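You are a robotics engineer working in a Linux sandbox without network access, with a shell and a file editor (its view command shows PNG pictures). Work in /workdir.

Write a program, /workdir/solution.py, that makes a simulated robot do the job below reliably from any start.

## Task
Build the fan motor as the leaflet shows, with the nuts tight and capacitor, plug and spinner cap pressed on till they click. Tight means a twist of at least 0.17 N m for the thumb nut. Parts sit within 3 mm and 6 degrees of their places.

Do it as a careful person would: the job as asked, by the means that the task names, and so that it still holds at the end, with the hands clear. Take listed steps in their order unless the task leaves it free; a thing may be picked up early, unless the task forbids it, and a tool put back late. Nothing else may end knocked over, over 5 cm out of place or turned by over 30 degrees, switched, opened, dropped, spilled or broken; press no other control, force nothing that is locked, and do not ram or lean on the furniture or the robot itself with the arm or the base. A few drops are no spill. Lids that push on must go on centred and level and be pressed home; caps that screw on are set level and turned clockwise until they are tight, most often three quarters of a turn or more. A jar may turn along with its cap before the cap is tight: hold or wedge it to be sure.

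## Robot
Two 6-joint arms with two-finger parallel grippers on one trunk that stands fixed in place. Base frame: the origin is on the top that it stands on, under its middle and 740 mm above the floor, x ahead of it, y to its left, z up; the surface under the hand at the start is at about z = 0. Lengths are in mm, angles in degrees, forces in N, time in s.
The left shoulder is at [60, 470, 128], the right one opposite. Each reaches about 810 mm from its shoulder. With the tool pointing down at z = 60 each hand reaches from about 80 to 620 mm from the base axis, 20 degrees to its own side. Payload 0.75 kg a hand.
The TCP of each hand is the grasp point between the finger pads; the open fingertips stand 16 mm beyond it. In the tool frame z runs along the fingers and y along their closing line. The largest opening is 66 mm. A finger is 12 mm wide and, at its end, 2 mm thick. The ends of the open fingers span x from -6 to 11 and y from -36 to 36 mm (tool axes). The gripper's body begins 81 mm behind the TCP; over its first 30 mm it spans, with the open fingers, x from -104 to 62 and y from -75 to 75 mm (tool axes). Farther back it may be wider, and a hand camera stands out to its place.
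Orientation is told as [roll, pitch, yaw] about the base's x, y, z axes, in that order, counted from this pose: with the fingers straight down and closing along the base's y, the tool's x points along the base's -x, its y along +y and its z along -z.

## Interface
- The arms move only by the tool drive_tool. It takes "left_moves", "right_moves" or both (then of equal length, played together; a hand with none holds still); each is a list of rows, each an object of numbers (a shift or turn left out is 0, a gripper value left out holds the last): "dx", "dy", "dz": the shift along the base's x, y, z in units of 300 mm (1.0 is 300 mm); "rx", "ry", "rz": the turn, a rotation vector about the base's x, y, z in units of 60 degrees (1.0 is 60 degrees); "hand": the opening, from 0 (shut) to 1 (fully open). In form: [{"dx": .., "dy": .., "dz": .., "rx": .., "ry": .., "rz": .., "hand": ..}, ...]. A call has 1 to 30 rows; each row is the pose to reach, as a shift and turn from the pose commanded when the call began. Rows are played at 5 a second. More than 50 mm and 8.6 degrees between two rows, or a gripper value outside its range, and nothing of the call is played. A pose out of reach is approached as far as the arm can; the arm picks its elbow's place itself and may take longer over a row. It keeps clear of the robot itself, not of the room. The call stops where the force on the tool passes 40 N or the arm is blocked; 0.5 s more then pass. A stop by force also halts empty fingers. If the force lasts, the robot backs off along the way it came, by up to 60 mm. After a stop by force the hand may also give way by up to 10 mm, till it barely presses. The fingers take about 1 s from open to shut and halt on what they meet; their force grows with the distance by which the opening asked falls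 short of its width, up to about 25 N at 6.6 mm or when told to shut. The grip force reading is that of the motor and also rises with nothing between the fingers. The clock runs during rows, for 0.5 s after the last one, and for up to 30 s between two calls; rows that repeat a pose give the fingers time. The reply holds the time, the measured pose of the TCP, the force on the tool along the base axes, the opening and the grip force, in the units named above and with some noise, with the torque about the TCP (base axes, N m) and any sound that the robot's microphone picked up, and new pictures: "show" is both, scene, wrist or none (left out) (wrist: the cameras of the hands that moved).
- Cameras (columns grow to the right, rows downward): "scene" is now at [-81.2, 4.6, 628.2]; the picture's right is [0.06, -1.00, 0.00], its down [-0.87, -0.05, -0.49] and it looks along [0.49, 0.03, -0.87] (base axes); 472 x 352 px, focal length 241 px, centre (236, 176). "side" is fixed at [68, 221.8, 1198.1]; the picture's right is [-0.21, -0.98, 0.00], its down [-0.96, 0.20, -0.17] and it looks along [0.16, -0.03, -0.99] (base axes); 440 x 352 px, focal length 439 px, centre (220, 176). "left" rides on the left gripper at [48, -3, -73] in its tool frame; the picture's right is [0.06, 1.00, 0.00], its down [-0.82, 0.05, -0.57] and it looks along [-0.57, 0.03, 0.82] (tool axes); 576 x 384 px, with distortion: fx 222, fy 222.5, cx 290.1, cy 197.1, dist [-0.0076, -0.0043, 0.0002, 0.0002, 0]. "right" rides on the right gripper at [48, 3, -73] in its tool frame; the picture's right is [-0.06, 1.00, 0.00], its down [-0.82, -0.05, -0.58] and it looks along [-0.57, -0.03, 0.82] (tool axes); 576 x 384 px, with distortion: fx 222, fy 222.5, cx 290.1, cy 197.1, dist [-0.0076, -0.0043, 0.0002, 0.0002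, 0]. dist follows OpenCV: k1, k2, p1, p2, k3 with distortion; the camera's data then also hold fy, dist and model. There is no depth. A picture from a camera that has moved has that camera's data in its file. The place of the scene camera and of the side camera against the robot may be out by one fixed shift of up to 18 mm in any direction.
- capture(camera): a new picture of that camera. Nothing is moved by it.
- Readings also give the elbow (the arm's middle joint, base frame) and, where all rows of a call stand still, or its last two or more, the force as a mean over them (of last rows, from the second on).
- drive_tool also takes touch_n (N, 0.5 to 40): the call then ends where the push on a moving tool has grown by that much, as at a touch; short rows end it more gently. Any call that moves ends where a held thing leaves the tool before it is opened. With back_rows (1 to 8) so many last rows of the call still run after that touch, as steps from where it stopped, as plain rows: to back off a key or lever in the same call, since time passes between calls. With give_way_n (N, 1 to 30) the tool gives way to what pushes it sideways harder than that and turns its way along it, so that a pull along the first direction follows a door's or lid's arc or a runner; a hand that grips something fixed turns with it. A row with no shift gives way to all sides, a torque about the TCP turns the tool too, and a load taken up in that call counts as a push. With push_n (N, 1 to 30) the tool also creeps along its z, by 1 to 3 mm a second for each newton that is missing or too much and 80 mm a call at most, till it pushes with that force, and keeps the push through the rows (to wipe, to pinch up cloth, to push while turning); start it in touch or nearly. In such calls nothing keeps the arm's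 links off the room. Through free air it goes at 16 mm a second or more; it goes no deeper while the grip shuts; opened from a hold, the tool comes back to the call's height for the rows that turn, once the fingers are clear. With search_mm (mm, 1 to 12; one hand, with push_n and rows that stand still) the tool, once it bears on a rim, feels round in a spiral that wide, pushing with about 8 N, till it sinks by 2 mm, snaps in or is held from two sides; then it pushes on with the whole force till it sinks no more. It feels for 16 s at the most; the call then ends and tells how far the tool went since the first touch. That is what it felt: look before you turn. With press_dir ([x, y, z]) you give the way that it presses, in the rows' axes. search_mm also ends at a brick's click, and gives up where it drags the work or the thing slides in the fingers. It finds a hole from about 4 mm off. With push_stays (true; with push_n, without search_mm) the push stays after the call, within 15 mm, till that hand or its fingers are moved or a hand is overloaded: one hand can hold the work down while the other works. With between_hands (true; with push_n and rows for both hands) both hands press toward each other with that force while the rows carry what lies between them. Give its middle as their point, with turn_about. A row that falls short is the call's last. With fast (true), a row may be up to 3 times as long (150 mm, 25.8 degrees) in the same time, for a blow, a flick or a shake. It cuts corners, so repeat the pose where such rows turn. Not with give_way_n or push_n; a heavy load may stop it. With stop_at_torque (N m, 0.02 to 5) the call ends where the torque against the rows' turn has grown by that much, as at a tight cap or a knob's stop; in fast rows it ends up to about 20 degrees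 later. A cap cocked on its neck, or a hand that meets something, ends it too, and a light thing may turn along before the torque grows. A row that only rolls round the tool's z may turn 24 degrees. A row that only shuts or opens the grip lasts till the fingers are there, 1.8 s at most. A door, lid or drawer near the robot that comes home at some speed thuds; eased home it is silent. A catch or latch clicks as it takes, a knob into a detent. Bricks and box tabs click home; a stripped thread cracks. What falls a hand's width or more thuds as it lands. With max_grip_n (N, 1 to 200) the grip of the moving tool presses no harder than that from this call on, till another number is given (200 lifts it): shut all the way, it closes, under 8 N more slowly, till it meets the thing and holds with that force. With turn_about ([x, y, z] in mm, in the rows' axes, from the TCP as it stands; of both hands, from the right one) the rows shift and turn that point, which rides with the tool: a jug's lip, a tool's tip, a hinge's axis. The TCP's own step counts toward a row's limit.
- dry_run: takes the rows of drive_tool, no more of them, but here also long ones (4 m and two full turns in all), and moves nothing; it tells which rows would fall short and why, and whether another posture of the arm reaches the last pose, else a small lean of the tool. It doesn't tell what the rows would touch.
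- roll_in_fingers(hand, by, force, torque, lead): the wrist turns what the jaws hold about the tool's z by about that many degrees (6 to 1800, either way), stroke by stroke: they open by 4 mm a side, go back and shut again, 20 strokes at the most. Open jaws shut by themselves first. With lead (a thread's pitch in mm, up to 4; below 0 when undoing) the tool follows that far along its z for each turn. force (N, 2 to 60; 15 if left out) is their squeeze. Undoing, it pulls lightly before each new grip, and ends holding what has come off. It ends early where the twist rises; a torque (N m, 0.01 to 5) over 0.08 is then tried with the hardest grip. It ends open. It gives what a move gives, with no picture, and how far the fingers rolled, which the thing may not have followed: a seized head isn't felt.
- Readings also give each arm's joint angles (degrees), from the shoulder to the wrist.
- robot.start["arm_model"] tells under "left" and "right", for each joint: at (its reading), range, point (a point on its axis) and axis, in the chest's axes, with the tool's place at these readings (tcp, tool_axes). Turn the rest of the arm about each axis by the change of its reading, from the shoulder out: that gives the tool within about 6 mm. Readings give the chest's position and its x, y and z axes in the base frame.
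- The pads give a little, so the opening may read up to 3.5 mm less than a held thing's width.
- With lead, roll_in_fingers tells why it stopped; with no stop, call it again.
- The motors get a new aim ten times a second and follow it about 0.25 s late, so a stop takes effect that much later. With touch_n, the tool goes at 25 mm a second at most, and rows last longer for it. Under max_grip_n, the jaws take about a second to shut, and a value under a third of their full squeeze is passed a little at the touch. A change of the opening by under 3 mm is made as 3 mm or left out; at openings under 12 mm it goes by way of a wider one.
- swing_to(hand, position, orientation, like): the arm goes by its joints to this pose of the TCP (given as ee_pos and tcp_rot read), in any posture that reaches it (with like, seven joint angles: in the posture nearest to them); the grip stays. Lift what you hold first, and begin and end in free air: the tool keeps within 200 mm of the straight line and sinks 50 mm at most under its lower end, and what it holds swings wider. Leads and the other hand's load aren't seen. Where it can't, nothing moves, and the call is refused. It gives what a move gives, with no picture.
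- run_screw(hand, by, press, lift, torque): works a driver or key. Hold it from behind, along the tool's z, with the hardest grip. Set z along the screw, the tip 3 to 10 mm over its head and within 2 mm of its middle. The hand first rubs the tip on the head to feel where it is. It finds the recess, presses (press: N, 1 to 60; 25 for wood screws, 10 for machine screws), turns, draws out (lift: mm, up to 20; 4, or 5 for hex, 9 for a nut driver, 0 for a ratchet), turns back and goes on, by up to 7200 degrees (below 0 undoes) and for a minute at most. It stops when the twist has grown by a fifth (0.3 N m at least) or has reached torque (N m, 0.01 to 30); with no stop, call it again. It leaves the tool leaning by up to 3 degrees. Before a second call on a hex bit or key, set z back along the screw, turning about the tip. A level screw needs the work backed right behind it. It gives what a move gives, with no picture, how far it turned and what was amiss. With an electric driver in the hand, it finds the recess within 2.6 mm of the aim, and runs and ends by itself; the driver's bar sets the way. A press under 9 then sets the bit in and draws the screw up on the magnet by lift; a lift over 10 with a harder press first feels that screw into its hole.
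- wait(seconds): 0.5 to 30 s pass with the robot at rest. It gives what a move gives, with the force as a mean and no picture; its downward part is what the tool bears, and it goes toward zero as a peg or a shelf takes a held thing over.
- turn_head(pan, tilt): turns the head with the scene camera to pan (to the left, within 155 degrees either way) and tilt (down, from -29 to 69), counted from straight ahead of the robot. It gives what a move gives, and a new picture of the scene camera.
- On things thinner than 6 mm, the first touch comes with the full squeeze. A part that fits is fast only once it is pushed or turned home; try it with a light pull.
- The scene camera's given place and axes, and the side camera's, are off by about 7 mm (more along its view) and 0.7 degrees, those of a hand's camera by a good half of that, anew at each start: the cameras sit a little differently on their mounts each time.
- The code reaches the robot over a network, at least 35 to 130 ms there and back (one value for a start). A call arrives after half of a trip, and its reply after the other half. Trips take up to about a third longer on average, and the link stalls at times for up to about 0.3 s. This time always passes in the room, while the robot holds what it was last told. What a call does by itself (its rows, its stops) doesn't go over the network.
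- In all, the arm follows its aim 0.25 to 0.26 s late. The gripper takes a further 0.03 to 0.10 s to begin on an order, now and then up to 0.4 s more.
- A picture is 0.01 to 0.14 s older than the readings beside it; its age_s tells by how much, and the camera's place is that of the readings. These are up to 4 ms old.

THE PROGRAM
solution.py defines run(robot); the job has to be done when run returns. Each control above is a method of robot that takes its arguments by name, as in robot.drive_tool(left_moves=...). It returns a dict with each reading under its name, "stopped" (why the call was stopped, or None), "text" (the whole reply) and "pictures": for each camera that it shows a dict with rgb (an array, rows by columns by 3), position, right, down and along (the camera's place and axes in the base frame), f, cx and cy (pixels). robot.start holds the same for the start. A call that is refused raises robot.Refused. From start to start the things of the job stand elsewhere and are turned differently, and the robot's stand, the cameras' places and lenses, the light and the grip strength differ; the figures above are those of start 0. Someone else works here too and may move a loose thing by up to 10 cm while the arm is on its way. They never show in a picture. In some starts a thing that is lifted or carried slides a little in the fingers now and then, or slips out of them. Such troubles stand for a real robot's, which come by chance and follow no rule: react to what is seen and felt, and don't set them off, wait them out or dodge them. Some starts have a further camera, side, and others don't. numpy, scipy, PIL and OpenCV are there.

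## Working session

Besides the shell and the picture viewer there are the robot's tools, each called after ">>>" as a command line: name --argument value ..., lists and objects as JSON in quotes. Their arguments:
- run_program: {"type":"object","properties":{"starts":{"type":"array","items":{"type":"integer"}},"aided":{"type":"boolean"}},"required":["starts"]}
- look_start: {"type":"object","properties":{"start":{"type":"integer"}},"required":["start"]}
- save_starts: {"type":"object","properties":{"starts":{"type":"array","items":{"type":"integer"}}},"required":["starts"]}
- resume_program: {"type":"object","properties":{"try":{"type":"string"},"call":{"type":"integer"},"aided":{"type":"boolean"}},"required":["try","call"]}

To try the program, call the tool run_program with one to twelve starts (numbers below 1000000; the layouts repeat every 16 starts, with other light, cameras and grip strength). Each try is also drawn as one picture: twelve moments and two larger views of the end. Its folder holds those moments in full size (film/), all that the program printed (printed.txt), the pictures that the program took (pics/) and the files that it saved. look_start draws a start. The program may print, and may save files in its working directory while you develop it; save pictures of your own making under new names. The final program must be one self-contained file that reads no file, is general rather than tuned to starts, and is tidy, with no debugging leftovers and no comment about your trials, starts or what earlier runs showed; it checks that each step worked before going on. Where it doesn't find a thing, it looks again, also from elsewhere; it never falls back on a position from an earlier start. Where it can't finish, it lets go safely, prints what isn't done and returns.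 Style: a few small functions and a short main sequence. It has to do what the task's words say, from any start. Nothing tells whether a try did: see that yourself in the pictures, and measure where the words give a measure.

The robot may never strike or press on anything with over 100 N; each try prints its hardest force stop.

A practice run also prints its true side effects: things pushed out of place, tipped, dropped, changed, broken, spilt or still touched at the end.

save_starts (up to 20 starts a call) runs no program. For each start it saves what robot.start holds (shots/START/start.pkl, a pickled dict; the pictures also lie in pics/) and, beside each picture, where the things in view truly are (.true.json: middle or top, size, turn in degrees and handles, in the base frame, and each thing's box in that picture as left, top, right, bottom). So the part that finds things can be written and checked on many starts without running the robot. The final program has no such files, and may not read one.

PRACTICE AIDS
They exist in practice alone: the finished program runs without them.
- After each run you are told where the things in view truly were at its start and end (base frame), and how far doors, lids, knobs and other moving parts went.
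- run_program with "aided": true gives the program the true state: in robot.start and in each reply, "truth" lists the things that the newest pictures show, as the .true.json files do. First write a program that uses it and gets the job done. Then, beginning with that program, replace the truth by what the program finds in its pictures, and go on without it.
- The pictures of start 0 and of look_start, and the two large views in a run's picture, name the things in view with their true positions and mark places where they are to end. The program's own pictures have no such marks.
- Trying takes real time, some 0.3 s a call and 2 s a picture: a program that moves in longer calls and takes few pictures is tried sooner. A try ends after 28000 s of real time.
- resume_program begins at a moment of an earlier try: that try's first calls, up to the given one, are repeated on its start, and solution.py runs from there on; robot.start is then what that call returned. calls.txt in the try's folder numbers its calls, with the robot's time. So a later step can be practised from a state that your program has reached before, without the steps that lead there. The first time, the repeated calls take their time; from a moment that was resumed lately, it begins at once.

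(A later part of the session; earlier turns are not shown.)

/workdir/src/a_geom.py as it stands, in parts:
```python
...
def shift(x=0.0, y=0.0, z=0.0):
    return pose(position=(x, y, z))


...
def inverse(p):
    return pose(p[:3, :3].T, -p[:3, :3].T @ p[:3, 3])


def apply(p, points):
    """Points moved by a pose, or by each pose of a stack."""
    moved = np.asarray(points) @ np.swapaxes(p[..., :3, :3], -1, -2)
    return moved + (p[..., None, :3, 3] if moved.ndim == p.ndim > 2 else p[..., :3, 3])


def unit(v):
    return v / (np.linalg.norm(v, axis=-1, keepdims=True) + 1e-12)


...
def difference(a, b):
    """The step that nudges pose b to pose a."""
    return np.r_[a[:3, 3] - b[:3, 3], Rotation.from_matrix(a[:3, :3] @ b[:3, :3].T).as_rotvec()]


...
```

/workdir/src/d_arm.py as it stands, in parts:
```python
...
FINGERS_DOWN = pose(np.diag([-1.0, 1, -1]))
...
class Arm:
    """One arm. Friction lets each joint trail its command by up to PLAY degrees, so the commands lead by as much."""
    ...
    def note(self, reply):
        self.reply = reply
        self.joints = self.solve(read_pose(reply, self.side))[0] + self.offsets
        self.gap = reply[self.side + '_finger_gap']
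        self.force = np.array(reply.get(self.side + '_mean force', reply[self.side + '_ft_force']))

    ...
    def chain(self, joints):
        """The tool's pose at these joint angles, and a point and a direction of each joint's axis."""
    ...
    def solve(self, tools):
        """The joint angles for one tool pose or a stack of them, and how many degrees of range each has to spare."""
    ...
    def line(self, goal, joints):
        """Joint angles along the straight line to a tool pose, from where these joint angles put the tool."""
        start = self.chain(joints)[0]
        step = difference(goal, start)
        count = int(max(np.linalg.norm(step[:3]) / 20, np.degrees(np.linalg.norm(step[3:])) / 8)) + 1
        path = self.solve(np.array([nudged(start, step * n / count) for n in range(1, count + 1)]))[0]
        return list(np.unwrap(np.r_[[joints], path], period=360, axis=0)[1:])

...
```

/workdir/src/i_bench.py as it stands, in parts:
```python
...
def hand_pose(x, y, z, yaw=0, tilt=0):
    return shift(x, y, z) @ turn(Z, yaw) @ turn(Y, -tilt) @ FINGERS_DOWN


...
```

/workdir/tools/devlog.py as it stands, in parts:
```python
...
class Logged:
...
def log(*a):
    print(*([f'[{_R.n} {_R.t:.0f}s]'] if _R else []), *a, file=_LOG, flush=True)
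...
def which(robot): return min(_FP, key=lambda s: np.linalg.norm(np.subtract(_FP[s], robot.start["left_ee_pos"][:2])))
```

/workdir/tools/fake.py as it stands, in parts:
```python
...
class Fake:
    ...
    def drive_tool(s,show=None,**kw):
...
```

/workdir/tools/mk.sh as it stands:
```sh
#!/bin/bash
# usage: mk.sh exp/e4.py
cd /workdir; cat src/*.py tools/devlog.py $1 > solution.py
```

```bash
cd /workdir; cat src/j_handle.py src/k_build.py tools/devlog.py exp/e7.py; ls tools exp runs
```

```text
# ---------------------------------------------------------------- picking up and putting down

PADS = np.array([3.25, 0, 12.0])


def pick_costs(arm, kind, at, relief):
    """What it costs to take a part with each of its grips, and the pose, among those that look alike, to take it at."""
    grips = GRIPS[kind]
    table = costs(arm, (at @ kind.alike)[:, None] @ grips.holds, grips.widths + SPARE_OPENING, relief)
    return table.min(axis=0) + grips.costs, at @ kind.alike[table.argmin(axis=0)]


def put_costs(bench, arm, kind, holds, widths, relief, near):
    """What it costs to set a part down for the left hand from each of these holds, and the best pose for each.
    It is laid down only where it can't be stood up, and so that it can be stood up next."""
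    rests, upright = resting(kind)
    spots, extra = free_spots({arm, bench.left}, relief, np.linalg.norm(apply(rests[0], kind.hull)[:, :2], axis=1).max(), near)
    places = (spots[:, None] @ YAWS).reshape(-1, 1, 4, 4) @ rests
    onward = np.zeros(places.shape[:2]) + extra.repeat(len(YAWS))[:, None]
    grips = GRIPS[kind]
    halfway = np.abs(grips.leans - 45) < 8
    for number in np.flatnonzero(~upright):
        tools = places[:, number, None] @ grips.holds[halfway]
        table = [costs(other, tools, grips.widths[halfway] + SPARE_OPENING, relief) for other in bench.arms]
        lying = relief.settle(kind, places[:, number])[:, 2, 3] - places[:, number, 2, 3] < 0.5
        onward[:, number] += np.where(lying, 5 + np.min(table, axis=(0, 2), initial=np.inf), np.inf)
    places, onward = places[np.isfinite(onward)], onward[np.isfinite(onward)]
    table = costs(arm, places[:, None] @ holds, widths + SPARE_OPENING, relief) + onward[:, None]
    return table.min(axis=0), places[table.argmin(axis=0)]


def refit(bench, part, view, mm=5, degrees=6):
    """Updates a loose part from a close view, and tells whether it shows there."""
    kind, known = part.kind, bench.near(part.middle, part)
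    prior = stiffness((3, 3, 1), (2, 2, 6), lever=part.middle - part.at[:3, 3])
    fitted = track(kind, [view], part.at[None], mm, degrees, prior, known)
    log('   refit', kind.name, 'share %.2f len %.0f' % (fitted.share, fitted.length), difference(fitted.at, part.at) * DEG)
    dump(view, [(kind, fitted.at)], 'refit')
    if fitted.share < 0.3:
        return False
    part.at = fitted.at
    return True


def check_hold(arm, view):
    """Measures how the part lies in the fingers."""
    load = arm.load
    expected = view.tool @ load.at
    prior = stiffness((1.5, 0.4, 1), (3, 5, 1.5), view.tool, apply(view.tool, PADS) - expected[:3, 3])
    swung = [view.tool @ shift(*PADS) @ turn(Y, angle) @ shift(*-PADS) @ load.at for angle in (0, -10, 10)]
    fitted = max((fit(load.kind, [view], expected, prior, view.hand[:2], start=at, masked=False) for at in swung),
                 key=lambda fitted: fitted.share)
    log('   hold', load.kind.name, 'gap %.1f share %.2f len %.0f' % (arm.gap, fitted.share, fitted.length), difference(inverse(view.tool) @ fitted.at, load.at) * DEG)
    dump(view, [(load.kind, fitted.at)], 'hold')
    load.at = inverse(view.tool) @ fitted.at


def pick(bench, arm, part, hold, width):
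    """Takes a loose part, with the tool at a pose given in the part's axes, and lifts it."""
    opening = width + SPARE_OPENING
    for _ in range(3):
        before = part.middle
        if not refit(bench, part, bench.look(arm, part.at @ hold @ shift(z=-APPROACH), opening=opening)):
            bench.loose.remove(part)
            raise Mishap(f'the {part.kind.name} is no longer where it was')
        if np.linalg.norm(part.middle - before) < 4:
            break
    arm.reach(part.at @ hold, PADS, 0.8, speed=60)
    arm.grip(0)
    log('   gripped gap %.1f (width %.1f) force %.1f' % (arm.gap, width, arm.reply[arm.side + '_finger_force']))
    if not -5 < arm.gap - width < 2:
        let_go(arm, opening)
        raise Mishap(f'the fingers missed the {part.kind.name}')
    bench.loose.remove(part)
    at = inverse(arm.tool) @ part.at
    arm.load = Part(part.kind, shift(y=-apply(at @ hold, PADS)[1]) @ at)
    arm.move(shift(z=30) @ arm.tool, speed=60, hold=1, show='wrist')
    check_hold(arm, seen_by(arm))


def let_go(arm, opening, back=APPROACH):
    """Opens the hand and draws it back; gives the view from there."""
    arm.grip(opening)
    arm.load = None
    arm.move(arm.tool @ shift(z=-back), speed=70, hold=1, show='wrist')
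    return seen_by(arm)


def put_down(bench, arm):
    """Sets the part in a hand down on a free spot that the left hand reaches."""
    load, width = arm.load, arm.gap + 2
    cost, places = put_costs(bench, arm, load.kind, inverse(load.at)[None], width, bench.relief(), arm.tool[:3, 3] * [1, 1, 0])
    log('  put', load.kind.name, 'cost', cost, 'at', places[0][:3, 3], 'axis', places[0][:3, 2])
    if not np.isfinite(cost[0]):
        raise Unfinished(f'there is no room to put the {load.kind.name} down')
    check_hold(arm, bench.look(arm, shift(z=18) @ places[0] @ inverse(load.at)))
    arm.move(shift(z=-2.5) @ places[0] @ inverse(load.at), speed=20, hold=1, touch_n=5)
    part = Part(load.kind, arm.tool @ load.at)
    log('   down', difference(part.at, places[0]) * DEG, 'force', arm.force)
    part.at = shift(*(part.at - places[0])[:2, 3]) @ places[0]
    bench.loose.append(part)
    if not refit(bench, part, let_go(arm, width + SPARE_OPENING)):
        bench.loose.remove(part)
        raise Mishap(f'the {part.kind.name} did not stay where it was put')


def fetch(bench, kind, place, lean):
    """Gets a part into the left hand, held so that it can go to its place with the hand leaning no more than so
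    many degrees. A part that is out of reach or lies on its side is first set down nearer or upright."""
    grips, left = GRIPS[kind], bench.left
    fitting = costs(left, (place @ kind.alike)[:, None] @ grips.holds, grips.widths + 7, bench.relief()).min(axis=0)
    fitting = np.where(grips.leans <= lean, fitting + grips.leans / 12, np.inf)
    log(' fitting', fitting.min(), grips.leans[fitting.argmin()], grips.widths[fitting.argmin()], grips.costs[fitting.argmin()])
    if not np.isfinite(fitting.min()):
        raise Unfinished(f'the hand has no room to fit the {kind.name}')
    for _ in range(4):
        plans = []
        for part in [part for part in bench.loose if part.kind is kind]:
            relief = bench.relief(but=part)
            picking, poses = pick_costs(left, kind, part.at, relief)
            total = picking + fitting - fitting.min()
            plans.append((total.min(), True, left, part, poses[total.argmin()], total.argmin()))
            for arm in bench.arms if total.min() > 3 else ():
                picking, poses = pick_costs(arm, kind, part.at, relief)
                some = np.argsort(picking)[:min(40, np.isfinite(picking).sum())]
                if len(some):
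                    near = part.middle * [1, 1, 0]
                    total = 3 + picking[some] + put_costs(bench, arm, kind, grips.holds[some], grips.widths[some], relief, near)[0]
                    plans.append((total.min(), False, arm, part, poses[some[total.argmin()]], some[total.argmin()]))
        if not plans:
            raise Mishap(f'no {kind.name} is known')
        cost, direct, arm, part, at, grip = min(plans, key=lambda plan: plan[0])
        log(' plan', kind.name, part.middle, 'direct' if direct else 'move', arm.side, 'cost %.1f lean %.0f width %.0f tool tilt %.0f' % (cost, grips.leans[grip], grips.widths[grip], angle_between((at @ grips.holds[grip])[:3, 2], -Z)), np.array([p[0] for p in plans]))
        if not np.isfinite(cost):
            raise Unfinished(f'the hand has no room to take the {kind.name}')
        part.at = at
        pick(bench, arm, part, grips.holds[grip], grips.widths[grip])
        if direct:
            return
        put_down(bench, arm)
    raise Mishap(f'the {kind.name} could not be brought within reach')


# ---------------------------------------------------------------- building

# A step gives the part, its place on the base, the built-in part that guides it, how far above its place it meets
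# a rim that it has to pass, the force that it needs and how far the hand may lean.
Step = collections.namedtuple('Step', 'kind place guide rims press lean', defaults=(0, 15))
STEPS = [
    Step(BEARING, shift(z=24.1), None, (2,)),
    Step(YOKE, shift(z=40.1), None, (67.9,)),
    *[Step(kind, turn(Z, angle) @ shift(32.6, 0, 28.6), YOKE, (37.5, 26.1), lean=8)
      for kind, angle in ((RED_POLE, 90), (RED_POLE, 270), (YELLOW_POLE, 0), (YELLOW_POLE, 180))],
    Step(ROTOR, shift(z=24.1), BEARING, (42, 9)),
    Step(SPACER, shift(z=69.4), ROTOR, (96.7, 47.3)),
    Step(BEARING, shift(z=83.4), ROTOR, (82.7, 33.3)),
    Step(SHIELD, shift(z=66.1), None, (78, 41.9, 4)),
    *[Step(NUT, quarter @ shift(STUD, STUD, 97.2), None, (10.8,), lean=0) for quarter in QUARTERS],
    Step(PLUG, shift(0, 85, 24.1), None, (9,), 25, 8),
    Step(CAPACITOR, shift(0, -85, 24.1), None, (8.5,), 25, 8),
    Step(COLLAR, shift(z=116.7), ROTOR, (49.4,)),
    Step(IMPELLER, shift(z=126.7), ROTOR, (39.4,)),
    Step(CAP, shift(z=152.2), ROTOR, (13.9,), 25, 8),
]


def drift(bench, view):
    """The small move that takes the motor from where it is kept to where this view shows it."""
    base, others = bench.fixed[BASE], view.hand + bench.near(bench.fixed[BASE][:3, 3])
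    others = [(kind, at) for kind, at in others if kind is not BASE]
    fitted = fit(BASE, [view], base, stiffness(1.2, 0.3, lever=view.at[:3, 3] - base[:3, 3]), others)
    log('   base share %.2f len %.0f' % (fitted.share, fitted.length), difference(fitted.at, base) * DEG)
    dump(view, [(BASE, fitted.at)], 'base', others)
    return fitted.at @ inverse(base)


def refit_built(bench, part, view, moved, prior):
    """The fit of a built-in part, in the axes that the motor is kept in."""
    others = view.hand + [(kind, moved @ at) for kind, at in bench.near(part.middle, part)]
    fitted = fit(part.kind, [view], moved @ part.at, prior, others)
    log('   built', part.kind.name, 'share %.2f len %.0f' % (fitted.share, fitted.length), difference(fitted.at, moved @ part.at) * DEG)
    dump(view, [(part.kind, fitted.at)], 'built', others)
    return fitted._replace(at=inverse(moved) @ fitted.at)


def place_of(bench, step):
    """Where a step's part belongs, going by how its guide sits."""
    guide = next((part for part in bench.built if part.kind is step.guide), None)
    if not guide:
        return bench.fixed[BASE] @ step.place
    nominal = bench.fixed[BASE] @ next(other.place for other in STEPS if other.kind is step.guide)
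    leaning = onto(Z, guide.at[:3, 2] * np.sign(guide.at[2, 2])) if step.guide is ROTOR else np.eye(4)
    foot = np.r_[guide.at[:2, 3], nominal[2, 3]]
    return shift(*foot) @ leaning @ shift(*-nominal[:3, 3]) @ bench.fixed[BASE] @ step.place


def aim(bench, step, view):
    """The place of a step's part as this view has it."""
    check_hold(bench.left, view)
    moved = drift(bench, view)
    for guide in [part for part in bench.built if part.kind is step.guide][:1]:
        guide.at = refit_built(bench, guide, view, moved, stiffness(0.4, (1.5, 1.5, 0.5) if guide.kind is ROTOR else 0.4)).at
    return moved @ place_of(bench, step)


def insert(bench, step):
    """Takes the part in the left hand to its place."""
    arm, load = bench.left, bench.left.load
    place = place_of(bench, step)
    tools = place @ step.kind.alike @ inverse(load.at)
    over = arm.solve(shift(z=step.rims[0] + 15) @ tools)[1]
    turned = step.kind.alike[np.argmin(costs(arm, tools, arm.gap + 8, bench.relief()).clip(0, 50) + (10 - over).clip(0) / 5 + 20 * tools[:, 2, 2])]
    for height in (step.rims[0] + 16, step.rims[0] + 8):
        view = bench.look(arm, place @ shift(z=height) @ turned @ inverse(load.at))
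        place = aim(bench, step, view)

    def offset():
        return difference(inverse(place) @ arm.tool @ load.at @ inverse(turned), np.eye(4)) * DEG

    def tool_at(height):
        return place @ shift(z=height) @ turned @ inverse(load.at)

    foot = (load.at @ inverse(turned))[:3, 3]
    for number, rim in enumerate(step.rims):
        if number == 0:
            arm.reach(tool_at(rim + 2.5), foot, speed=40)
        log('  over rim', rim, offset())
        end = step.rims[number + 1] - 5 if number + 1 < len(step.rims) else -2
        end = max(end, -2)
        for _ in range(3):
            arm.move(shift(*apply(tool_at(end), foot) - apply(arm.tool, foot)) @ arm.tool, speed=25, hold=1, touch_n=7)
            log('  went', offset(), 'force', arm.force, (arm.reply['stopped'] or '')[:40])
            if offset()[2] < max(end + 3, 1.2):
                break
            arm.call('drive_tool', left_moves=[{}] * 2, push_n=8, search_mm=3, press_dir=list(-place[:3, 2]), show='wrist')
            log('  searched', offset(), 'force', arm.force, arm.reply['stopped'], arm.reply.get('the left tool went since the first touch'), arm.reply.get('sound'))
            check_hold(arm, seen_by(arm))
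            arm.slack = np.zeros(6)
            if offset()[2] < max(end + 3, 1.2):
                break
        else:
            break
    if step.press:
        arm.call('drive_tool', left_moves=[{}] * 12, push_n=step.press, press_dir=list(-place[:3, 2]), show='wrist')
        log('  pressed', offset(), 'force', arm.force, arm.reply['stopped'], [line for line in arm.reply['text'].split('\n') if 'sound' in line or 'click' in line])
        check_hold(arm, seen_by(arm))
    if step.kind is NUT:
        for _ in range(3):
            arm.call('roll_in_fingers', hand='left', by=1500, lead=1.0, torque=0.25)
            log('  rolled', offset(), arm.reply['text'].replace('\n', ' | ')[-900:])
            dump(View(arm, arm.robot.capture(camera='left')['pictures']['left']), [(NUT, place)], 'nut')
            if arm.reply['stopped']:
                break
    height = offset()[2]
    part = Part(step.kind, place_of(bench, step) @ turned)
    bench.built.append(part)
    view = let_go(arm, arm.gap + 9, 30)
    part.at = refit_built(bench, part, view, drift(bench, view), stiffness(1.5, 2)).at
    log(' RESULT', step.kind.name, 'height %.1f' % height, difference(inverse(bench.fixed[BASE] @ step.place) @ part.at @ inverse(turned), np.eye(4)) * DEG)
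    arm.move(shift(z=max(step.rims[0] - 15, 5)) @ arm.tool, speed=100)


# ---- dev only
import pickle as _pickle, time as _time, traceback as _tb, glob as _glob, os as _os
cv2.setNumThreads(1)
class Logged:
    def __init__(s, robot):
        global _R
        _R = s; s.r = robot; s.start = robot.start; s.Refused = robot.Refused; s.f = open('log.pkl', 'wb'); s.n = 0; s.t = robot.start.get('time_s', 0); s.dump('start', {}, robot.start)
    def dump(s, name, kw, o):
        o = dict(o); o['pictures'] = {k: {a: b for a, b in v.items() if a != 'rgb'} for k, v in o.get('pictures', {}).items()}
        _pickle.dump((name, kw, o), s.f); s.f.flush()
    def __getattr__(s, name):
        def call(**kw):
            o = getattr(s.r, name)(**kw); s.n += 1; s.dump(name, kw, o); s.t = o.get('time_s', s.t); s.last = o
            if o.get('stopped') and 'as much as was asked' not in o['stopped']: log('   STOP', o['stopped'][:170])
            return o
        return call
_LOG = open('dev.txt', 'w') if not globals().get('OFFLINE') else None
_R = None
def log(*a):
    print(*([f'[{_R.n} {_R.t:.0f}s]'] if _R else []), *a, file=_LOG, flush=True)
np.set_printoptions(precision=2, suppress=True, linewidth=220)
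DEG = np.array([1, 1, 1, 57.2958, 57.2958, 57.2958])
def _kinds(): return {k.name: k for k in globals().values() if isinstance(k, Kind)}
def state_of(bench):
    parts = lambda L: [(p.kind.name, p.at, p.quality, p.evidence) for p in L]
    return dict(arms=[{k: v for k, v in vars(a).items() if k not in ('robot', 'reply')} for a in bench.arms], working=bench.working.side,
                fixed={k.name: v for k, v in bench.fixed.items()}, built=parts(bench.built), loose=parts(bench.loose), clutter=np.uint16(bench.clutter))
def checkpoint(bench, tag, **more):
    import zlib
    open(f'cp_{_R.n}_{tag}.z', 'wb').write(zlib.compress(_pickle.dumps(dict(state_of(bench), t=_R.t, **more))))
def restored(robot, needed, path):
    import zlib
    d = _pickle.loads(zlib.decompress(open(path, 'rb').read())); K = _kinds(); b = Bench.__new__(Bench); b.needed = collections.Counter(needed); b.arms = []
    for v in d['arms']:
        a = Arm.__new__(Arm); vars(a).update(v); a.robot = robot; a.reply = dict(robot.start, pictures={}); b.arms.append(a)
    b.arms = tuple(b.arms); b.left, b.right = b.arms; b.working = b.left if d['working'] == 'left' else b.right
    b.fixed = {K[k]: v for k, v in d['fixed'].items()}; b.built, b.loose = ([Part(K[p[0]], *p[1:]) for p in d[k]] for k in ('built', 'loose')); b.clutter = np.float32(d['clutter'])
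    return b, d
_ND = [0]
def dump(view, items, tag, others=None):
    if _R is None: return
    _ND[0] += 1; s, a = items[0]; sc = 3 if s.radius < 40 else 2 if s.radius < 80 else 1.25
    im = cv2.resize(cv2.convertScaleAbs(view.image[..., ::-1], alpha=1.25), None, fx=sc, fy=sc, interpolation=cv2.INTER_CUBIC)
    idx = view.outline(s, a, view.hand[:2] if others is None else others, False)[0]; uv = (view.project(apply(a, s.points[idx])) + 0.5) * sc - 0.5
    for u, v in uv.clip(-99, 9999): cv2.circle(im, (int(u * 16), int(v * 16)), 7, (0, 255, 0), -1, cv2.LINE_AA, 4)
    c = np.median(uv, axis=0) if len(uv) else np.array([288, 192]) * sc
    im = np.ascontiguousarray(cv2.getRectSubPix(im, (400, 400), tuple(np.float64(c.round().clip(0, 2000) + .5)))[::-1, ::-1])
    cv2.putText(im, f'{_R.n} {tag} {s.name}', (4, 16), 0, .55, (255, 255, 255), 2); cv2.imwrite(f'd_{_ND[0]:03d}_{tag}.jpg', im)
_FP = {0: [340.1, 102.3], 1: [340.1, 100.8], 2: [342.8, 91.7], 4: [330.0, 128.9], 5: [353.8, 350.1], 6: [337.8, 108.3], 7: [308.3, 173.9], 8: [312.6, 167.1], 9: [311.7, 168.6], 10: [344.0, 86.4], 11: [345.8, 78.7], 12: [345.6, 235.8], 13: [342.3, 94.2], 14: [396.1, 470.5], 15: [339.5, 245.5]}
def which(robot): return min(_FP, key=lambda s: np.linalg.norm(np.subtract(_FP[s], robot.start["left_ee_pos"][:2])))
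NEEDED = [s.kind for s in STEPS]
def run(robot):
    r = Logged(robot); bench = Bench(r, NEEDED); t = _time.process_time()
    bench.survey()
    for p in bench.loose: log(p.kind.name, p.middle, 'q %.2f' % p.quality, 'tilt %.0f' % angle_between(p.at[:3, 2], Z))
    checkpoint(bench, 'survey')
    for n in ORDER(robot):
        step = STEPS[n]; log('STEP', n, step.kind.name, 'cpu %.0f' % (_time.process_time() - t))
        for attempt in range(2):
            try:
                fetch(bench, step.kind, place_of(bench, step), step.lean); insert(bench, step); checkpoint(bench, f's{n}'); break
            except Mishap as e: log('MISHAP', e)
            except Unfinished as e:
                log('UNFINISHED', e)
                if any(a.load for a in bench.arms): return
                break
    print('calls', r.n, 'cpu %.0f' % (_time.process_time() - t))
def ORDER(robot): return {0: (0, 1, 2, 3, 4, 5), 1: (0, 6, 7, 8, 16, 17, 18), 4: (14, 15, 0, 1, 9), 6: (1, 9, 10, 11), 8: (0, 1, 2, 6, 7), 13: (9, 10, 14, 15)}[which(robot)]
exp:
e1.py
e2.py
e3.py
e4.py
e5.py
e6.py
e7.py
lib0.py

runs:
002_start0
003_start0
004_start0
004_start1
004_start2
004_start4
004_start5
004_start6
005_start0
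005_start1
006_start0
006_start1
006_start2
006_start4
006_start5
006_start6
006_start7
006_start8
007_start0
007_start1
007_start10
007_start11
007_start12
007_start13
007_start14
007_start15
007_start2
007_start5
007_start7
007_start9
008_start0
008_start1
008_start13
008_start4
008_start6
008_start8

tools:
an1.py
an2.py
an3.py
an4.py
cal0.py
cal1.py
cal2.py
cal3.py
det1.py
det2.py
dev.py
devlog.py
dm.py
dry.py
ed.py
f1.py
f2.py
f3.py
f4.py
f_arm.py
f_base.py
f_base2.py
f_base3.py
f_base4.py
f_fing.py
fake.py
gt.py
jf.py
jf2.py
jf3.py
kin.py
logs.py
m_base.py
m_board.py
m_board2.py
m_board3.py
m_fing.py
m_parts.py
m_pole.py
mk.sh
mont.py
occ.py
paint.py
pv.py
rp.py
shots.py
show.py
sl.sh
sv.py
t1.py
t2.py
t3.py
t4.py
t5.py
t6.py
t7.py
t8.py
t9.py
tcal.py
vis0.py
```

```bash
cd /workdir; ls start0/pics view | head -80; cat tools/sl.sh tools/dm.py tools/jf3.py tools/logs.py; cat tools/ed.py
```

```text
start0/pics:
000_left.json
000_left.png
000_right.json
000_right.png
000_scene.json
000_scene.png
000_side.json
000_side.png

view:
005_start0.png
005_start1.png
a.png
at.pkl
at2.pkl
at3.pkl
at4.pkl
b.png
c.png
cal0.pkl
cal1.pkl
gt0.pkl
gt1.pkl
gt2.pkl
gt4.pkl
gt5.pkl
gt6.pkl
gt7.pkl
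gt8.pkl
h.png
jf.pkl
m.png
obs1.pkl
paint.pkl
pole.pkl
small.pkl
#!/bin/bash
# sl.sh RUN FROM TO : compact log
sed -n "/STEP $2 /,/STEP $3 /p" /workdir/runs/$1/dev.txt | grep -v "${4:-reach off\|base share\|fitting\|STOP stopped in row 2\|  hold \|spot}" | sed 's/stopped in row [0-9]* (\(left\|right\) hand): //; s/; the commanded.*measured one//; s/; the comm.*//; s/  */ /g; s/\[ /[/g' | cut -c1-${5:-170}
# dm.py RUN first last [tags] : montage of the dumped fits
import sys,glob,cv2,numpy as np,os
fs=[]
for spec in sys.argv[1:]:
    run,a,b,*tag=spec.split(':')
    fs+=[f for f in sorted(glob.glob(f'/workdir/runs/{run}/d_*.jpg')) if int(a)<=int(os.path.basename(f)[2:5])<=int(b) and (not tag or any(t in f.split('/')[-1] for t in tag))]
ims=[cv2.imread(f) for f in fs][:20]; n=5 if len(ims)>8 else 4
while len(ims)%n: ims.append(np.zeros_like(ims[0]))
im=np.vstack([np.hstack(ims[i:i+n]) for i in range(0,len(ims),n)]); cv2.imwrite('/workdir/view/a.png',im if n==4 else cv2.resize(im,None,fx=.85,fy=.85,interpolation=cv2.INTER_AREA))
from dev import *
keys,D=pickle.load(open('/workdir/view/jf.pkl','rb')); K=len(keys)
rows=[];y=[];meta=[]
for k,e,m,lv,Ji,q,hold in D:
    if np.abs(e).max()>7 or np.abs(Ji[:,:3]).max()>1.2: continue
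    for j in range(6):
        if abs(m[j])<(4 if j==1 else 2.5): continue
        r=np.zeros(6*K+6*8); r[6*k:6*k+6]=-Ji[j]; s=np.sign(m[j]); f=np.r_[lv[j],0, s, s*np.abs(lv[j])] ; r[6*K+8*j:6*K+8*j+8]=f; rows.append(r); y.append(e[j]); meta.append((k,j,s,hold,*lv[j],*q))
A=np.array(rows); y=np.array(y); M=np.array(meta); pr=np.r_[np.tile([.01,.01,.01,.1,.1,.1],K),np.ones(48)*.3]
x=np.linalg.solve(A.T@A+np.diag(pr**2),A.T@y); res=y-A@x
for j in range(6): print(j,(M[:,1]==j).sum(),'sag',x[6*K+8*j:6*K+8*j+3],'fric',x[6*K+8*j+4:6*K+8*j+8],'rms %.2f'%res[M[:,1]==j].std(), 'lever mean',np.abs(M[M[:,1]==j,4:7]).mean(0))
for k in range(0,K,3):
    s=(M[:,0]==k)
    if s.sum()>60: print(keys[k],'start',x[6*k:6*k+6],'fric resid',np.array([np.mean((res*M[:,2])[s&(M[:,1]==j)]) for j in range(6)]),'rms',np.array([np.std(res[s&(M[:,1]==j)]) for j in range(6)]))
im=np.full((800,1500,3),255,np.uint8); ee=y-A[:,:6*K]@x[:6*K]
for j in range(6):
    s=M[:,1]==j; t=M[s,4:7]@([1,1,.5] if j<3 else [0,0,2]) if j not in (0,5) else M[s,7+j]/30
    for a,b,d in zip(t,ee[s],M[s,2]): cv2.circle(im,(int(j%3*500+(a*35+60 if j in (1,2) else a*50+250)),int(j//3*400+200-b*(50 if j in (1,2) else 150))),2,(255,0,0) if d>0 else (0,0,255),-1)
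    cv2.line(im,(j%3*500,j//3*400+200),(j%3*500+480,j//3*400+200),(0,0,0))
cv2.imwrite('/workdir/view/a.png',im)
from dev import *
def loadlog(run):
    f=open(f'/workdir/runs/{run}/log.pkl','rb'); L=[]
    while True:
        try: L.append(pickle.load(f))
        except (EOFError,pickle.UnpicklingError): break
    for cam in ('left','right','scene','side'):
        fs=sorted(glob.glob(f'/workdir/runs/{run}/pics/*_{cam}.png'),key=lambda f:int(os.path.basename(f).split('_')[0]))
        ps=[l[2]['pictures'][cam] for l in L if cam in l[2]['pictures']]
        for p,f in zip(ps,fs): p['file']=f
    return L
def withrgb(p): return dict(p,rgb=np.ascontiguousarray(cv2.imread(p['file'])[...,::-1]))
def full(o): return dict(o,pictures={k:withrgb(p) for k,p in o['pictures'].items() if 'file' in p})
class Stub:
    def __init__(s,L): s.start=L[0][2]
def sub(p,*pairs):
    p='/workdir/'+p; s=open(p).read()
    for a,b in pairs:
        assert s.count(a)==1,(p,a,s.count(a)); s=s.replace(a,b)
    open(p,'w').write(s)
def cut(p,a,b,new):
    p='/workdir/'+p; s=open(p).read(); assert s.count(a)==1,(p,a,s.count(a)); i=s.index(a); j=s.index(b,i+1) if b else len(s)
    open(p,'w').write(s[:i]+new+s[j:])
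```

View /workdir/start0/pics/000_scene.png

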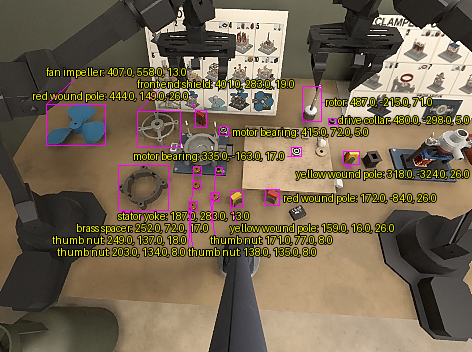

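```bash
cd /workdir; cat > exp/e8.py <<'EOF'
def run(robot):
    r = Logged(robot); arm = Arm(r, 'left'); rng = np.random.default_rng(which(robot))
    C = [None]
    def swing(goal):
        e = Rotation.from_matrix((goal @ inverse(FINGERS_DOWN))[:3, :3]).as_euler('xyz', degrees=True)
        arm.note(r.swing_to(hand='left', position=goal[:3, 3].tolist(), orientation=e.tolist())); C[0] = arm.solve(goal)[0]
    def send(qs, **kw):
        p0 = arm.chain(C[0])[0]
        rows = [dict(zip(('dx', 'dy', 'dz', 'rx', 'ry', 'rz'), (difference(arm.chain(q)[0], p0) / np.repeat([300, np.pi / 3], 3)).tolist())) for q in qs]
        arm.note(r.drive_tool(left_moves=rows, **kw)); C[0] = qs[-1].copy()
    def err(q):
        t, g = arm.tool, arm.chain(q)[0]; d = apply(t, 16 * Z) - apply(g, 16 * Z); u = unit((g[:3, 3] - arm.shoulder) * [1, 1, 0])
        return np.array([d @ u, d @ np.cross(Z, u), d[2]])
    F = np.array([.17, 1.0, .5, .15, .2, .23])
    for x, y in ((330, 130), (270, 70), (300, 220)):
        goal = hand_pose(x, y, 195, rng.uniform(-120, 20)); swing(shift(z=30) @ goal)
        q = arm.solve(goal)[0]; down = q - arm.solve(shift(z=10) @ goal)[0]
        s = np.where(np.abs(down) > 0.05, np.sign(down), 1); s[[0, 3, 5]] = 1
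        log('POSE', q, 'down10', down)
        for name, size, n, hold in (('slow', 1.0, 5, 1), ('fast', 1.0, 2, 1), ('big', 2.0, 4, 1)):
            c = q + F * s + np.array([0, -1.2, -.5, 0, 0, 0]); E = []
            for it in range(5):
                back = c - s * (2 * F + size + .2)
                send([back, back] + [c - s * size * (1 - k / n) for k in range(n + 1)] + [c] * hold)
                E.append(np.r_[arm.joints - q, err(q)]); c = c - (arm.joints - q)
            log(name, '\n', np.array(E))
            q0 = arm.joints.copy(); c0 = C[0].copy()
            if name == 'slow':
                for k in (1, 2, 3):
                    send([c0 + [0, .35 * k, 0, 0, 0, 0]] * 2); log(' dip', arm.joints - q0, err(q0))
            if name == 'fast':
                for k in (1, 2, 3, 4):
                    send([c0 + down * .2 * k] * 2); log(' straight', arm.joints - q0, err(q0))
            if name == 'big':
                arm.note(r.wait(seconds=3)); log(' creep', arm.joints - q0, err(q0))
                c0 = C[0] - F * s; send([c0] * 2); log(' centred', arm.joints - q0, err(q0))
                q0 = arm.joints.copy(); w = np.array([0, 0, 0, 1, 1, 0.]); E = []; c = c0 + F * w; want = q0 + w * .3
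                for it in range(5):
                    back = c - w * 1.4
                    send([back, back] + [c - w * .8 * (1 - k / 2) for k in range(3)] + [c]); E.append(np.r_[arm.joints - want, err(want)]); c = c - (arm.joints - want) * w
                log('wrist\n', np.array(E))
    print('done', r.n)
EOF
tools/mk.sh exp/e8.py
```

```text
(no output)
```

>>> run_program --starts '[0,1,4,7]'

```text
start 0: the program crashed; ended at 29 s after 19 calls; force stops 0; side effects: none; picture: runs/009_start0/film.png
truly, at the start (base frame, mm): motor bearing middle [335.0, -163.0, 17.0], turned -141.0 degrees; stator yoke middle [187.0, 283.0, 13.0], turned 146.0 degrees; red wound pole middle [444.0, 149.0, 26.0], turned -32.0 degrees; yellow wound pole middle [318.0, -324.0, 26.0], turned -176.0 degrees; red wound pole middle [172.0, -84.0, 26.0], turned -23.0 degrees; yellow wound pole middle [159.0, 16.0, 26.0], turned 40.0 degrees; rotor middle [487.0, -215.0, 71.0], turned 118.0 degrees; brass spacer middle [252.0, 72.0, 17.0], turned 73.0 degrees; motor bearing middle [415.0, 72.0, 5.0], turned 11.0 degrees; front end shield middle [401.0, 283.0, 19.0], turned 63.0 degrees; drive collar middle [480.0, -298.0, 5.0], turned -21.0 degrees; fan impeller middle [407.0, 558.0, 13.0], turned 11.0 degrees; thumb nut middle [171.0, 77.0, 8.0], turned 36.0 degrees; thumb nut middle [249.0, 137.0, 18.0], turned 157.0 degrees; thumb nut middle [138.0, 135.0, 8.0], turned -25.0 degrees; thumb nut middle [203.0, 134.0, 8.0], turned 96.0 degrees
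truly, at the end (base frame, mm): motor bearing middle [335.0, -163.0, 17.0], turned -141.0 degrees; stator yoke middle [187.0, 283.0, 13.0], turned 146.0 degrees; red wound pole middle [444.0, 149.0, 26.0], turned -32.0 degrees; yellow wound pole middle [318.0, -324.0, 26.0], turned -176.0 degrees; red wound pole middle [172.0, -84.0, 26.0], turned -23.0 degrees; yellow wound pole middle [159.0, 16.0, 26.0], turned 40.0 degrees; rotor middle [487.0, -215.0, 71.0], turned 118.0 degrees; brass spacer middle [252.0, 72.0, 17.0], turned 73.0 degrees; motor bearing middle [415.0, 72.0, 5.0], turned 11.0 degrees; front end shield middle [401.0, 283.0, 19.0], turned 63.0 degrees; drive collar middle [480.0, -298.0, 5.0], turned -21.0 degrees; fan impeller middle [407.0, 558.0, 13.0], turned 11.0 degrees; thumb nut middle [171.0, 77.0, 8.0], turned 36.0 degrees; thumb nut middle [249.0, 137.0, 18.0], turned 157.0 degrees; thumb nut middle [138.0, 135.0, 8.0], turned -25.0 degrees; thumb nut middle [203.0, 134.0, 8.0], turned 96.0 degrees
Traceback (most recent call last):
  File "solution.py", line 1689, in run
    send([back, back] + [c - s * size * (1 - k / n) for k in range(n + 1)] + [c] * hold)
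    ~~~~^^^^^^^^^^^^^^^^^^^^^^^^^^^^^^^^^^^^^^^^^^^^^^^^^^^^^^^^^^^^^^^^^^^^^^^^^^^^^^^^
  File "solution.py", line 1675, in send
    arm.note(r.drive_tool(left_moves=rows, **kw)); C[0] = qs[-1].copy()
             ~~~~~~~~~~~~^^^^^^^^^^^^^^^^^^^^^^^
  File "solution.py", line 1628, in call
    o = getattr(s.r, name)(**kw); s.n += 1; s.dump(name, kw, o); s.t = o.get('time_s', s.t); s.last = o
Refused: row 1 steps farther than a row can; nothing moved

start 1: the program crashed; ended at 30 s after 19 calls; force stops 0; side effects: none; picture: runs/009_start1/film.png
truly, at the start (base frame, mm): motor bearing middle [453.0, 52.0, 5.0], turned -93.0 degrees; stator yoke middle [159.0, 297.0, 13.0], turned -92.0 degrees; red wound pole middle [313.0, -189.0, 38.0], turned -152.0 degrees; yellow wound pole middle [450.0, -309.0, 26.0], turned 37.0 degrees; red wound pole middle [240.0, -20.0, 38.0], turned 100.0 degrees; yellow wound pole middle [162.0, -23.0, 26.0], turned 40.0 degrees; rotor middle [280.0, -322.0, 71.0], turned 124.0 degrees; brass spacer middle [381.0, -109.0, 19.0], turned 175.0 degrees; motor bearing middle [407.0, 155.0, 10.0], turned -31.0 degrees; front end shield middle [401.0, 288.0, 19.0], turned 72.0 degrees; drive collar middle [332.0, 17.0, 5.0], turned -173.0 degrees; fan impeller middle [341.0, 508.0, 13.0], turned -12.0 degrees; thumb nut middle [463.0, -95.0, 8.0], turned 78.0 degrees; thumb nut middle [160.0, 125.0, 8.0], turned 56.0 degrees; thumb nut middle [186.0, -175.0, 8.0], turned -20.0 degrees; thumb nut middle [163.0, -247.0, 8.0], turned -37.0 degrees
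truly, at the end (base frame, mm): motor bearing middle [453.0, 52.0, 5.0], turned -93.0 degrees; stator yoke middle [159.0, 297.0, 13.0], turned -92.0 degrees; red wound pole middle [313.0, -189.0, 38.0], turned -152.0 degrees; yellow wound pole middle [450.0, -309.0, 26.0], turned 37.0 degrees; red wound pole middle [240.0, -20.0, 38.0], turned 100.0 degrees; yellow wound pole middle [162.0, -23.0, 26.0], turned 40.0 degrees; rotor middle [280.0, -322.0, 71.0], turned 124.0 degrees; brass spacer middle [381.0, -109.0, 19.0], turned 175.0 degrees; motor bearing middle [407.0, 155.0, 10.0], turned -31.0 degrees; front end shield middle [401.0, 288.0, 19.0], turned 72.0 degrees; drive collar middle [332.0, 17.0, 5.0], turned -173.0 degrees; fan impeller middle [341.0, 508.0, 13.0], turned -12.0 degrees; thumb nut middle [463.0, -95.0, 8.0], turned 78.0 degrees; thumb nut middle [160.0, 125.0, 8.0], turned 56.0 degrees; thumb nut middle [186.0, -175.0, 8.0], turned -20.0 degrees; thumb nut middle [163.0, -247.0, 8.0], turned -37.0 degrees
Traceback (most recent call last):
  File "solution.py", line 1689, in run
    send([back, back] + [c - s * size * (1 - k / n) for k in range(n + 1)] + [c] * hold)
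    ~~~~^^^^^^^^^^^^^^^^^^^^^^^^^^^^^^^^^^^^^^^^^^^^^^^^^^^^^^^^^^^^^^^^^^^^^^^^^^^^^^^^
  File "solution.py", line 1675, in send
    arm.note(r.drive_tool(left_moves=rows, **kw)); C[0] = qs[-1].copy()
             ~~~~~~~~~~~~^^^^^^^^^^^^^^^^^^^^^^^
  File "solution.py", line 1628, in call
    o = getattr(s.r, name)(**kw); s.n += 1; s.dump(name, kw, o); s.t = o.get('time_s', s.t); s.last = o
Refused: row 1 steps farther than a row can; nothing moved

start 4: the program crashed; ended at 30 s after 19 calls; force stops 0; side effects: none; picture: runs/009_start4/film.png
truly, at the start (base frame, mm): motor bearing middle [532.0, -167.0, 5.0], turned 129.0 degrees; stator yoke middle [163.0, 317.0, 13.0], turned -167.0 degrees; red wound pole middle [178.0, 141.0, 26.0], turned -4.0 degrees; yellow wound pole middle [162.0, -34.0, 26.0], turned 94.0 degrees; red wound pole middle [476.0, -192.0, 26.0], turned 172.0 degrees; yellow wound pole middle [302.0, -155.0, 38.0], turned 4.0 degrees; rotor middle [328.0, -276.0, 71.0], turned 48.0 degrees; brass spacer middle [302.0, -57.0, 19.0], turned 149.0 degrees; motor bearing middle [235.0, 204.0, 11.0], turned 101.0 degrees; front end shield middle [338.0, 385.0, 19.0], turned -112.0 degrees; drive collar middle [107.0, 157.0, 5.0], turned -46.0 degrees; fan impeller middle [349.0, 593.0, 13.0], turned -109.0 degrees; thumb nut middle [408.0, 274.0, 8.0], turned -13.0 degrees; thumb nut middle [179.0, -201.0, 11.0], turned -86.0 degrees; thumb nut middle [450.0, -20.0, 8.0], turned 58.0 degrees; thumb nut middle [427.0, -120.0, 20.0], turned -131.0 degrees
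truly, at the end (base frame, mm): motor bearing middle [532.0, -167.0, 5.0], turned 129.0 degrees; stator yoke middle [163.0, 317.0, 13.0], turned -167.0 degrees; red wound pole middle [178.0, 141.0, 26.0], turned -4.0 degrees; yellow wound pole middle [162.0, -34.0, 26.0], turned 94.0 degrees; red wound pole middle [476.0, -192.0, 26.0], turned 172.0 degrees; yellow wound pole middle [302.0, -155.0, 38.0], turned 4.0 degrees; rotor middle [328.0, -276.0, 71.0], turned 48.0 degrees; brass spacer middle [302.0, -57.0, 19.0], turned 149.0 degrees; motor bearing middle [235.0, 204.0, 11.0], turned 101.0 degrees; front end shield middle [338.0, 385.0, 19.0], turned -112.0 degrees; drive collar middle [107.0, 157.0, 5.0], turned -46.0 degrees; fan impeller middle [349.0, 593.0, 13.0], turned -109.0 degrees; thumb nut middle [408.0, 274.0, 8.0], turned -13.0 degrees; thumb nut middle [179.0, -201.0, 11.0], turned -86.0 degrees; thumb nut middle [450.0, -20.0, 8.0], turned 58.0 degrees; thumb nut middle [427.0, -120.0, 20.0], turned -131.0 degrees
Traceback (most recent call last):
  File "solution.py", line 1689, in run
    send([back, back] + [c - s * size * (1 - k / n) for k in range(n + 1)] + [c] * hold)
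    ~~~~^^^^^^^^^^^^^^^^^^^^^^^^^^^^^^^^^^^^^^^^^^^^^^^^^^^^^^^^^^^^^^^^^^^^^^^^^^^^^^^^
  File "solution.py", line 1675, in send
    arm.note(r.drive_tool(left_moves=rows, **kw)); C[0] = qs[-1].copy()
             ~~~~~~~~~~~~^^^^^^^^^^^^^^^^^^^^^^^
  File "solution.py", line 1628, in call
    o = getattr(s.r, name)(**kw); s.n += 1; s.dump(name, kw, o); s.t = o.get('time_s', s.t); s.last = o
Refused: row 1 steps farther than a row can; nothing moved

start 7: the program crashed; ended at 29 s after 19 calls; force stops 0; side effects: none; picture: runs/009_start7/film.png
truly, at the start (base frame, mm): motor bearing middle [186.0, 153.0, 5.0], turned -165.0 degrees; stator yoke middle [189.0, 313.0, 13.0], turned 5.0 degrees; red wound pole middle [176.0, -234.0, 26.0], turned 148.0 degrees; yellow wound pole middle [241.0, -126.0, 38.0], turned -90.0 degrees; red wound pole middle [264.0, 33.0, 26.0], turned 80.0 degrees; yellow wound pole middle [317.0, -219.0, 38.0], turned -127.0 degrees; rotor middle [110.0, -28.0, 21.0], turned -85.0 degrees; brass spacer middle [142.0, -134.0, 7.0], turned -139.0 degrees; motor bearing middle [232.0, -196.0, 17.0], turned 42.0 degrees; front end shield middle [351.0, 312.0, 19.0], turned 36.0 degrees; drive collar middle [228.0, 172.0, 11.0], turned -92.0 degrees; fan impeller middle [351.0, 557.0, 13.0], turned 132.0 degrees; thumb nut middle [166.0, 94.0, 8.0], turned -40.0 degrees; thumb nut middle [359.0, -136.0, 20.0], turned 61.0 degrees; thumb nut middle [432.0, -326.0, 8.0], turned 171.0 degrees; thumb nut middle [450.0, -25.0, 8.0], turned -56.0 degrees
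truly, at the end (base frame, mm): motor bearing middle [186.0, 153.0, 5.0], turned -165.0 degrees; stator yoke middle [189.0, 313.0, 13.0], turned 5.0 degrees; red wound pole middle [176.0, -234.0, 26.0], turned 148.0 degrees; yellow wound pole middle [241.0, -126.0, 38.0], turned -90.0 degrees; red wound pole middle [264.0, 33.0, 26.0], turned 80.0 degrees; yellow wound pole middle [317.0, -219.0, 38.0], turned -127.0 degrees; rotor middle [110.0, -28.0, 21.0], turned -85.0 degrees; brass spacer middle [142.0, -134.0, 7.0], turned -139.0 degrees; motor bearing middle [232.0, -196.0, 17.0], turned 42.0 degrees; front end shield middle [351.0, 312.0, 19.0], turned 36.0 degrees; drive collar middle [228.0, 172.0, 11.0], turned -92.0 degrees; fan impeller middle [351.0, 557.0, 13.0], turned 132.0 degrees; thumb nut middle [166.0, 94.0, 8.0], turned -40.0 degrees; thumb nut middle [359.0, -136.0, 20.0], turned 61.0 degrees; thumb nut middle [432.0, -326.0, 8.0], turned 171.0 degrees; thumb nut middle [450.0, -25.0, 8.0], turned -56.0 degrees
Traceback (most recent call last):
  File "solution.py", line 1689, in run
    send([back, back] + [c - s * size * (1 - k / n) for k in range(n + 1)] + [c] * hold)
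    ~~~~^^^^^^^^^^^^^^^^^^^^^^^^^^^^^^^^^^^^^^^^^^^^^^^^^^^^^^^^^^^^^^^^^^^^^^^^^^^^^^^^
  File "solution.py", line 1675, in send
    arm.note(r.drive_tool(left_moves=rows, **kw)); C[0] = qs[-1].copy()
             ~~~~~~~~~~~~^^^^^^^^^^^^^^^^^^^^^^^
  File "solution.py", line 1628, in call
    o = getattr(s.r, name)(**kw); s.n += 1; s.dump(name, kw, o); s.t = o.get('time_s', s.t); s.last = o
Refused: row 1 steps farther than a row can; nothing moved
```

```bash
cd /workdir; cat runs/009_start0/dev.txt runs/009_start7/dev.txt | cut -c1-120
```

```text
[1 1s] POSE [51.55 14.81 76.73 -0.   88.45 20.72] down10 [ 0.    0.02  1.88 -0.   -1.9  -0.  ]
[6 13s] slow 
 [[-0.07 -0.01  0.17  0.   -0.16 -0.15 -0.06  0.56 -0.8 ]
 [ 0.08 -0.35  0.38  0.02 -0.25  0.   -0.86 -0.68  0.7 ]
 [ 0.08  0.27 -0.43 -0.19  0.23  0.11  1.04  0.1   0.2 ]
 [-0.16 -0.02 -0.05  0.09  0.03 -0.13  0.05  0.83  0.4 ]
 [ 0.03 -0.12  0.19  0.19 -0.14  0.05 -0.3  -0.94 -0.1 ]]
[7 14s]  dip [ 0.13  0.55 -0.07 -0.01  0.06  0.03] [ 0.53 -0.91 -3.8 ]
[8 15s]  dip [ 0.12  0.98 -0.1  -0.05  0.1   0.02] [ 0.81 -0.71 -6.9 ]
[9 16s]  dip [ 0.15  1.19 -0.02 -0.08  0.04  0.05] [ 0.9  -0.83 -8.9 ]
[14 25s] fast 
 [[ 0.03 -0.14  0.26  0.09 -0.16 -0.05 -0.57 -0.59 -0.3 ]
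 [ 0.01  0.12 -0.04 -0.06  0.05 -0.07  0.09  0.17 -0.7 ]
 [ 0.    0.31 -0.73 -0.13  0.37  0.03  1.75  0.45  1.5 ]
 [ 0.11 -0.44  0.66 -0.09 -0.18  0.13 -2.3  -0.45 -0.1 ]
 [-0.    0.16 -0.04  0.13 -0.06  0.02  0.53 -0.47 -1.  ]]
[15 26s]  straight [ 0.02  0.16  0.16 -0.06 -0.2   0.02] [ 0.24  0.05 -2.1 ]
[16 27s]  straight [ 0.02  0.16  0.73 -0.02 -0.66  0.02] [-0.26 -0.09 -5.  ]
[17 28s]  straight [ 0.06  0.18  0.95 -0.06 -1.    0.06] [ 0.14 -0.25 -6.3 ]
[18 29s]  straight [ 0.    0.17  1.19  0.   -1.36 -0.  ] [ 0.5  -0.01 -7.5 ]
[1 1s] POSE [51.55 14.81 76.73 -0.   88.45 19.06] down10 [ 0.    0.02  1.88 -0.   -1.9   0.  ]
[6 13s] slow 
 [[ 0.19  0.03  0.07  0.13 -0.04  0.27 -0.09 -1.89 -0.6 ]
 [-0.03  0.06 -0.27 -0.35  0.12 -0.13  0.65  1.52  1.  ]
 [-0.13 -0.02  0.    0.41 -0.02 -0.26  0.06 -0.54  0.1 ]
 [-0.11 -0.05  0.11 -0.09 -0.03  0.18 -0.36  1.2  -0.2 ]
 [ 0.06 -0.17  0.46  0.06 -0.41 -0.25 -0.38 -0.71 -1.1 ]]
[7 14s]  dip [ 0.04  0.33  0.1   0.03 -0.02  0.04] [-0.07 -0.43 -3.  ]
[8 15s]  dip [ 0.15  0.88  0.08  0.01 -0.01  0.15] [ 0.44 -1.2  -7.1 ]
[9 16s]  dip [ 0.14  1.31  0.07  0.04 -0.02  0.13] [  0.83  -1.22 -10.3 ]
[14 25s] fast 
 [[-0.03  0.05  0.13 -0.09 -0.14  0.16  0.07  0.6  -1.  ]
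 [ 0.03  0.14 -0.23  0.25  0.21 -0.29  0.23 -1.18  0.1 ]
 [-0.05 -0.19  0.12 -0.19  0.14  0.14 -1.13  1.06  0.8 ]
 [ 0.13 -0.12  0.11  0.06 -0.44  0.01  1.11 -1.18  0.3 ]
 [-0.33  0.09 -0.07 -0.03  0.2  -0.14 -0.43  2.6  -0.3 ]]
[15 26s]  straight [-0.01  0.02  0.54  0.1  -0.28 -0.02] [-1.05 -0.27 -3.  ]
[16 27s]  straight [ 0.13  0.02  0.76  0.03 -0.68  0.13] [-0.4  -1.12 -4.1 ]
[17 28s]  straight [ 0.14 -0.    1.19  0.03 -1.09  0.14] [-0.61 -1.21 -6.2 ]
[18 29s]  straight [ 0.14  0.27  1.13  0.07 -1.22  0.14] [ 0.3  -1.33 -8.  ]
```

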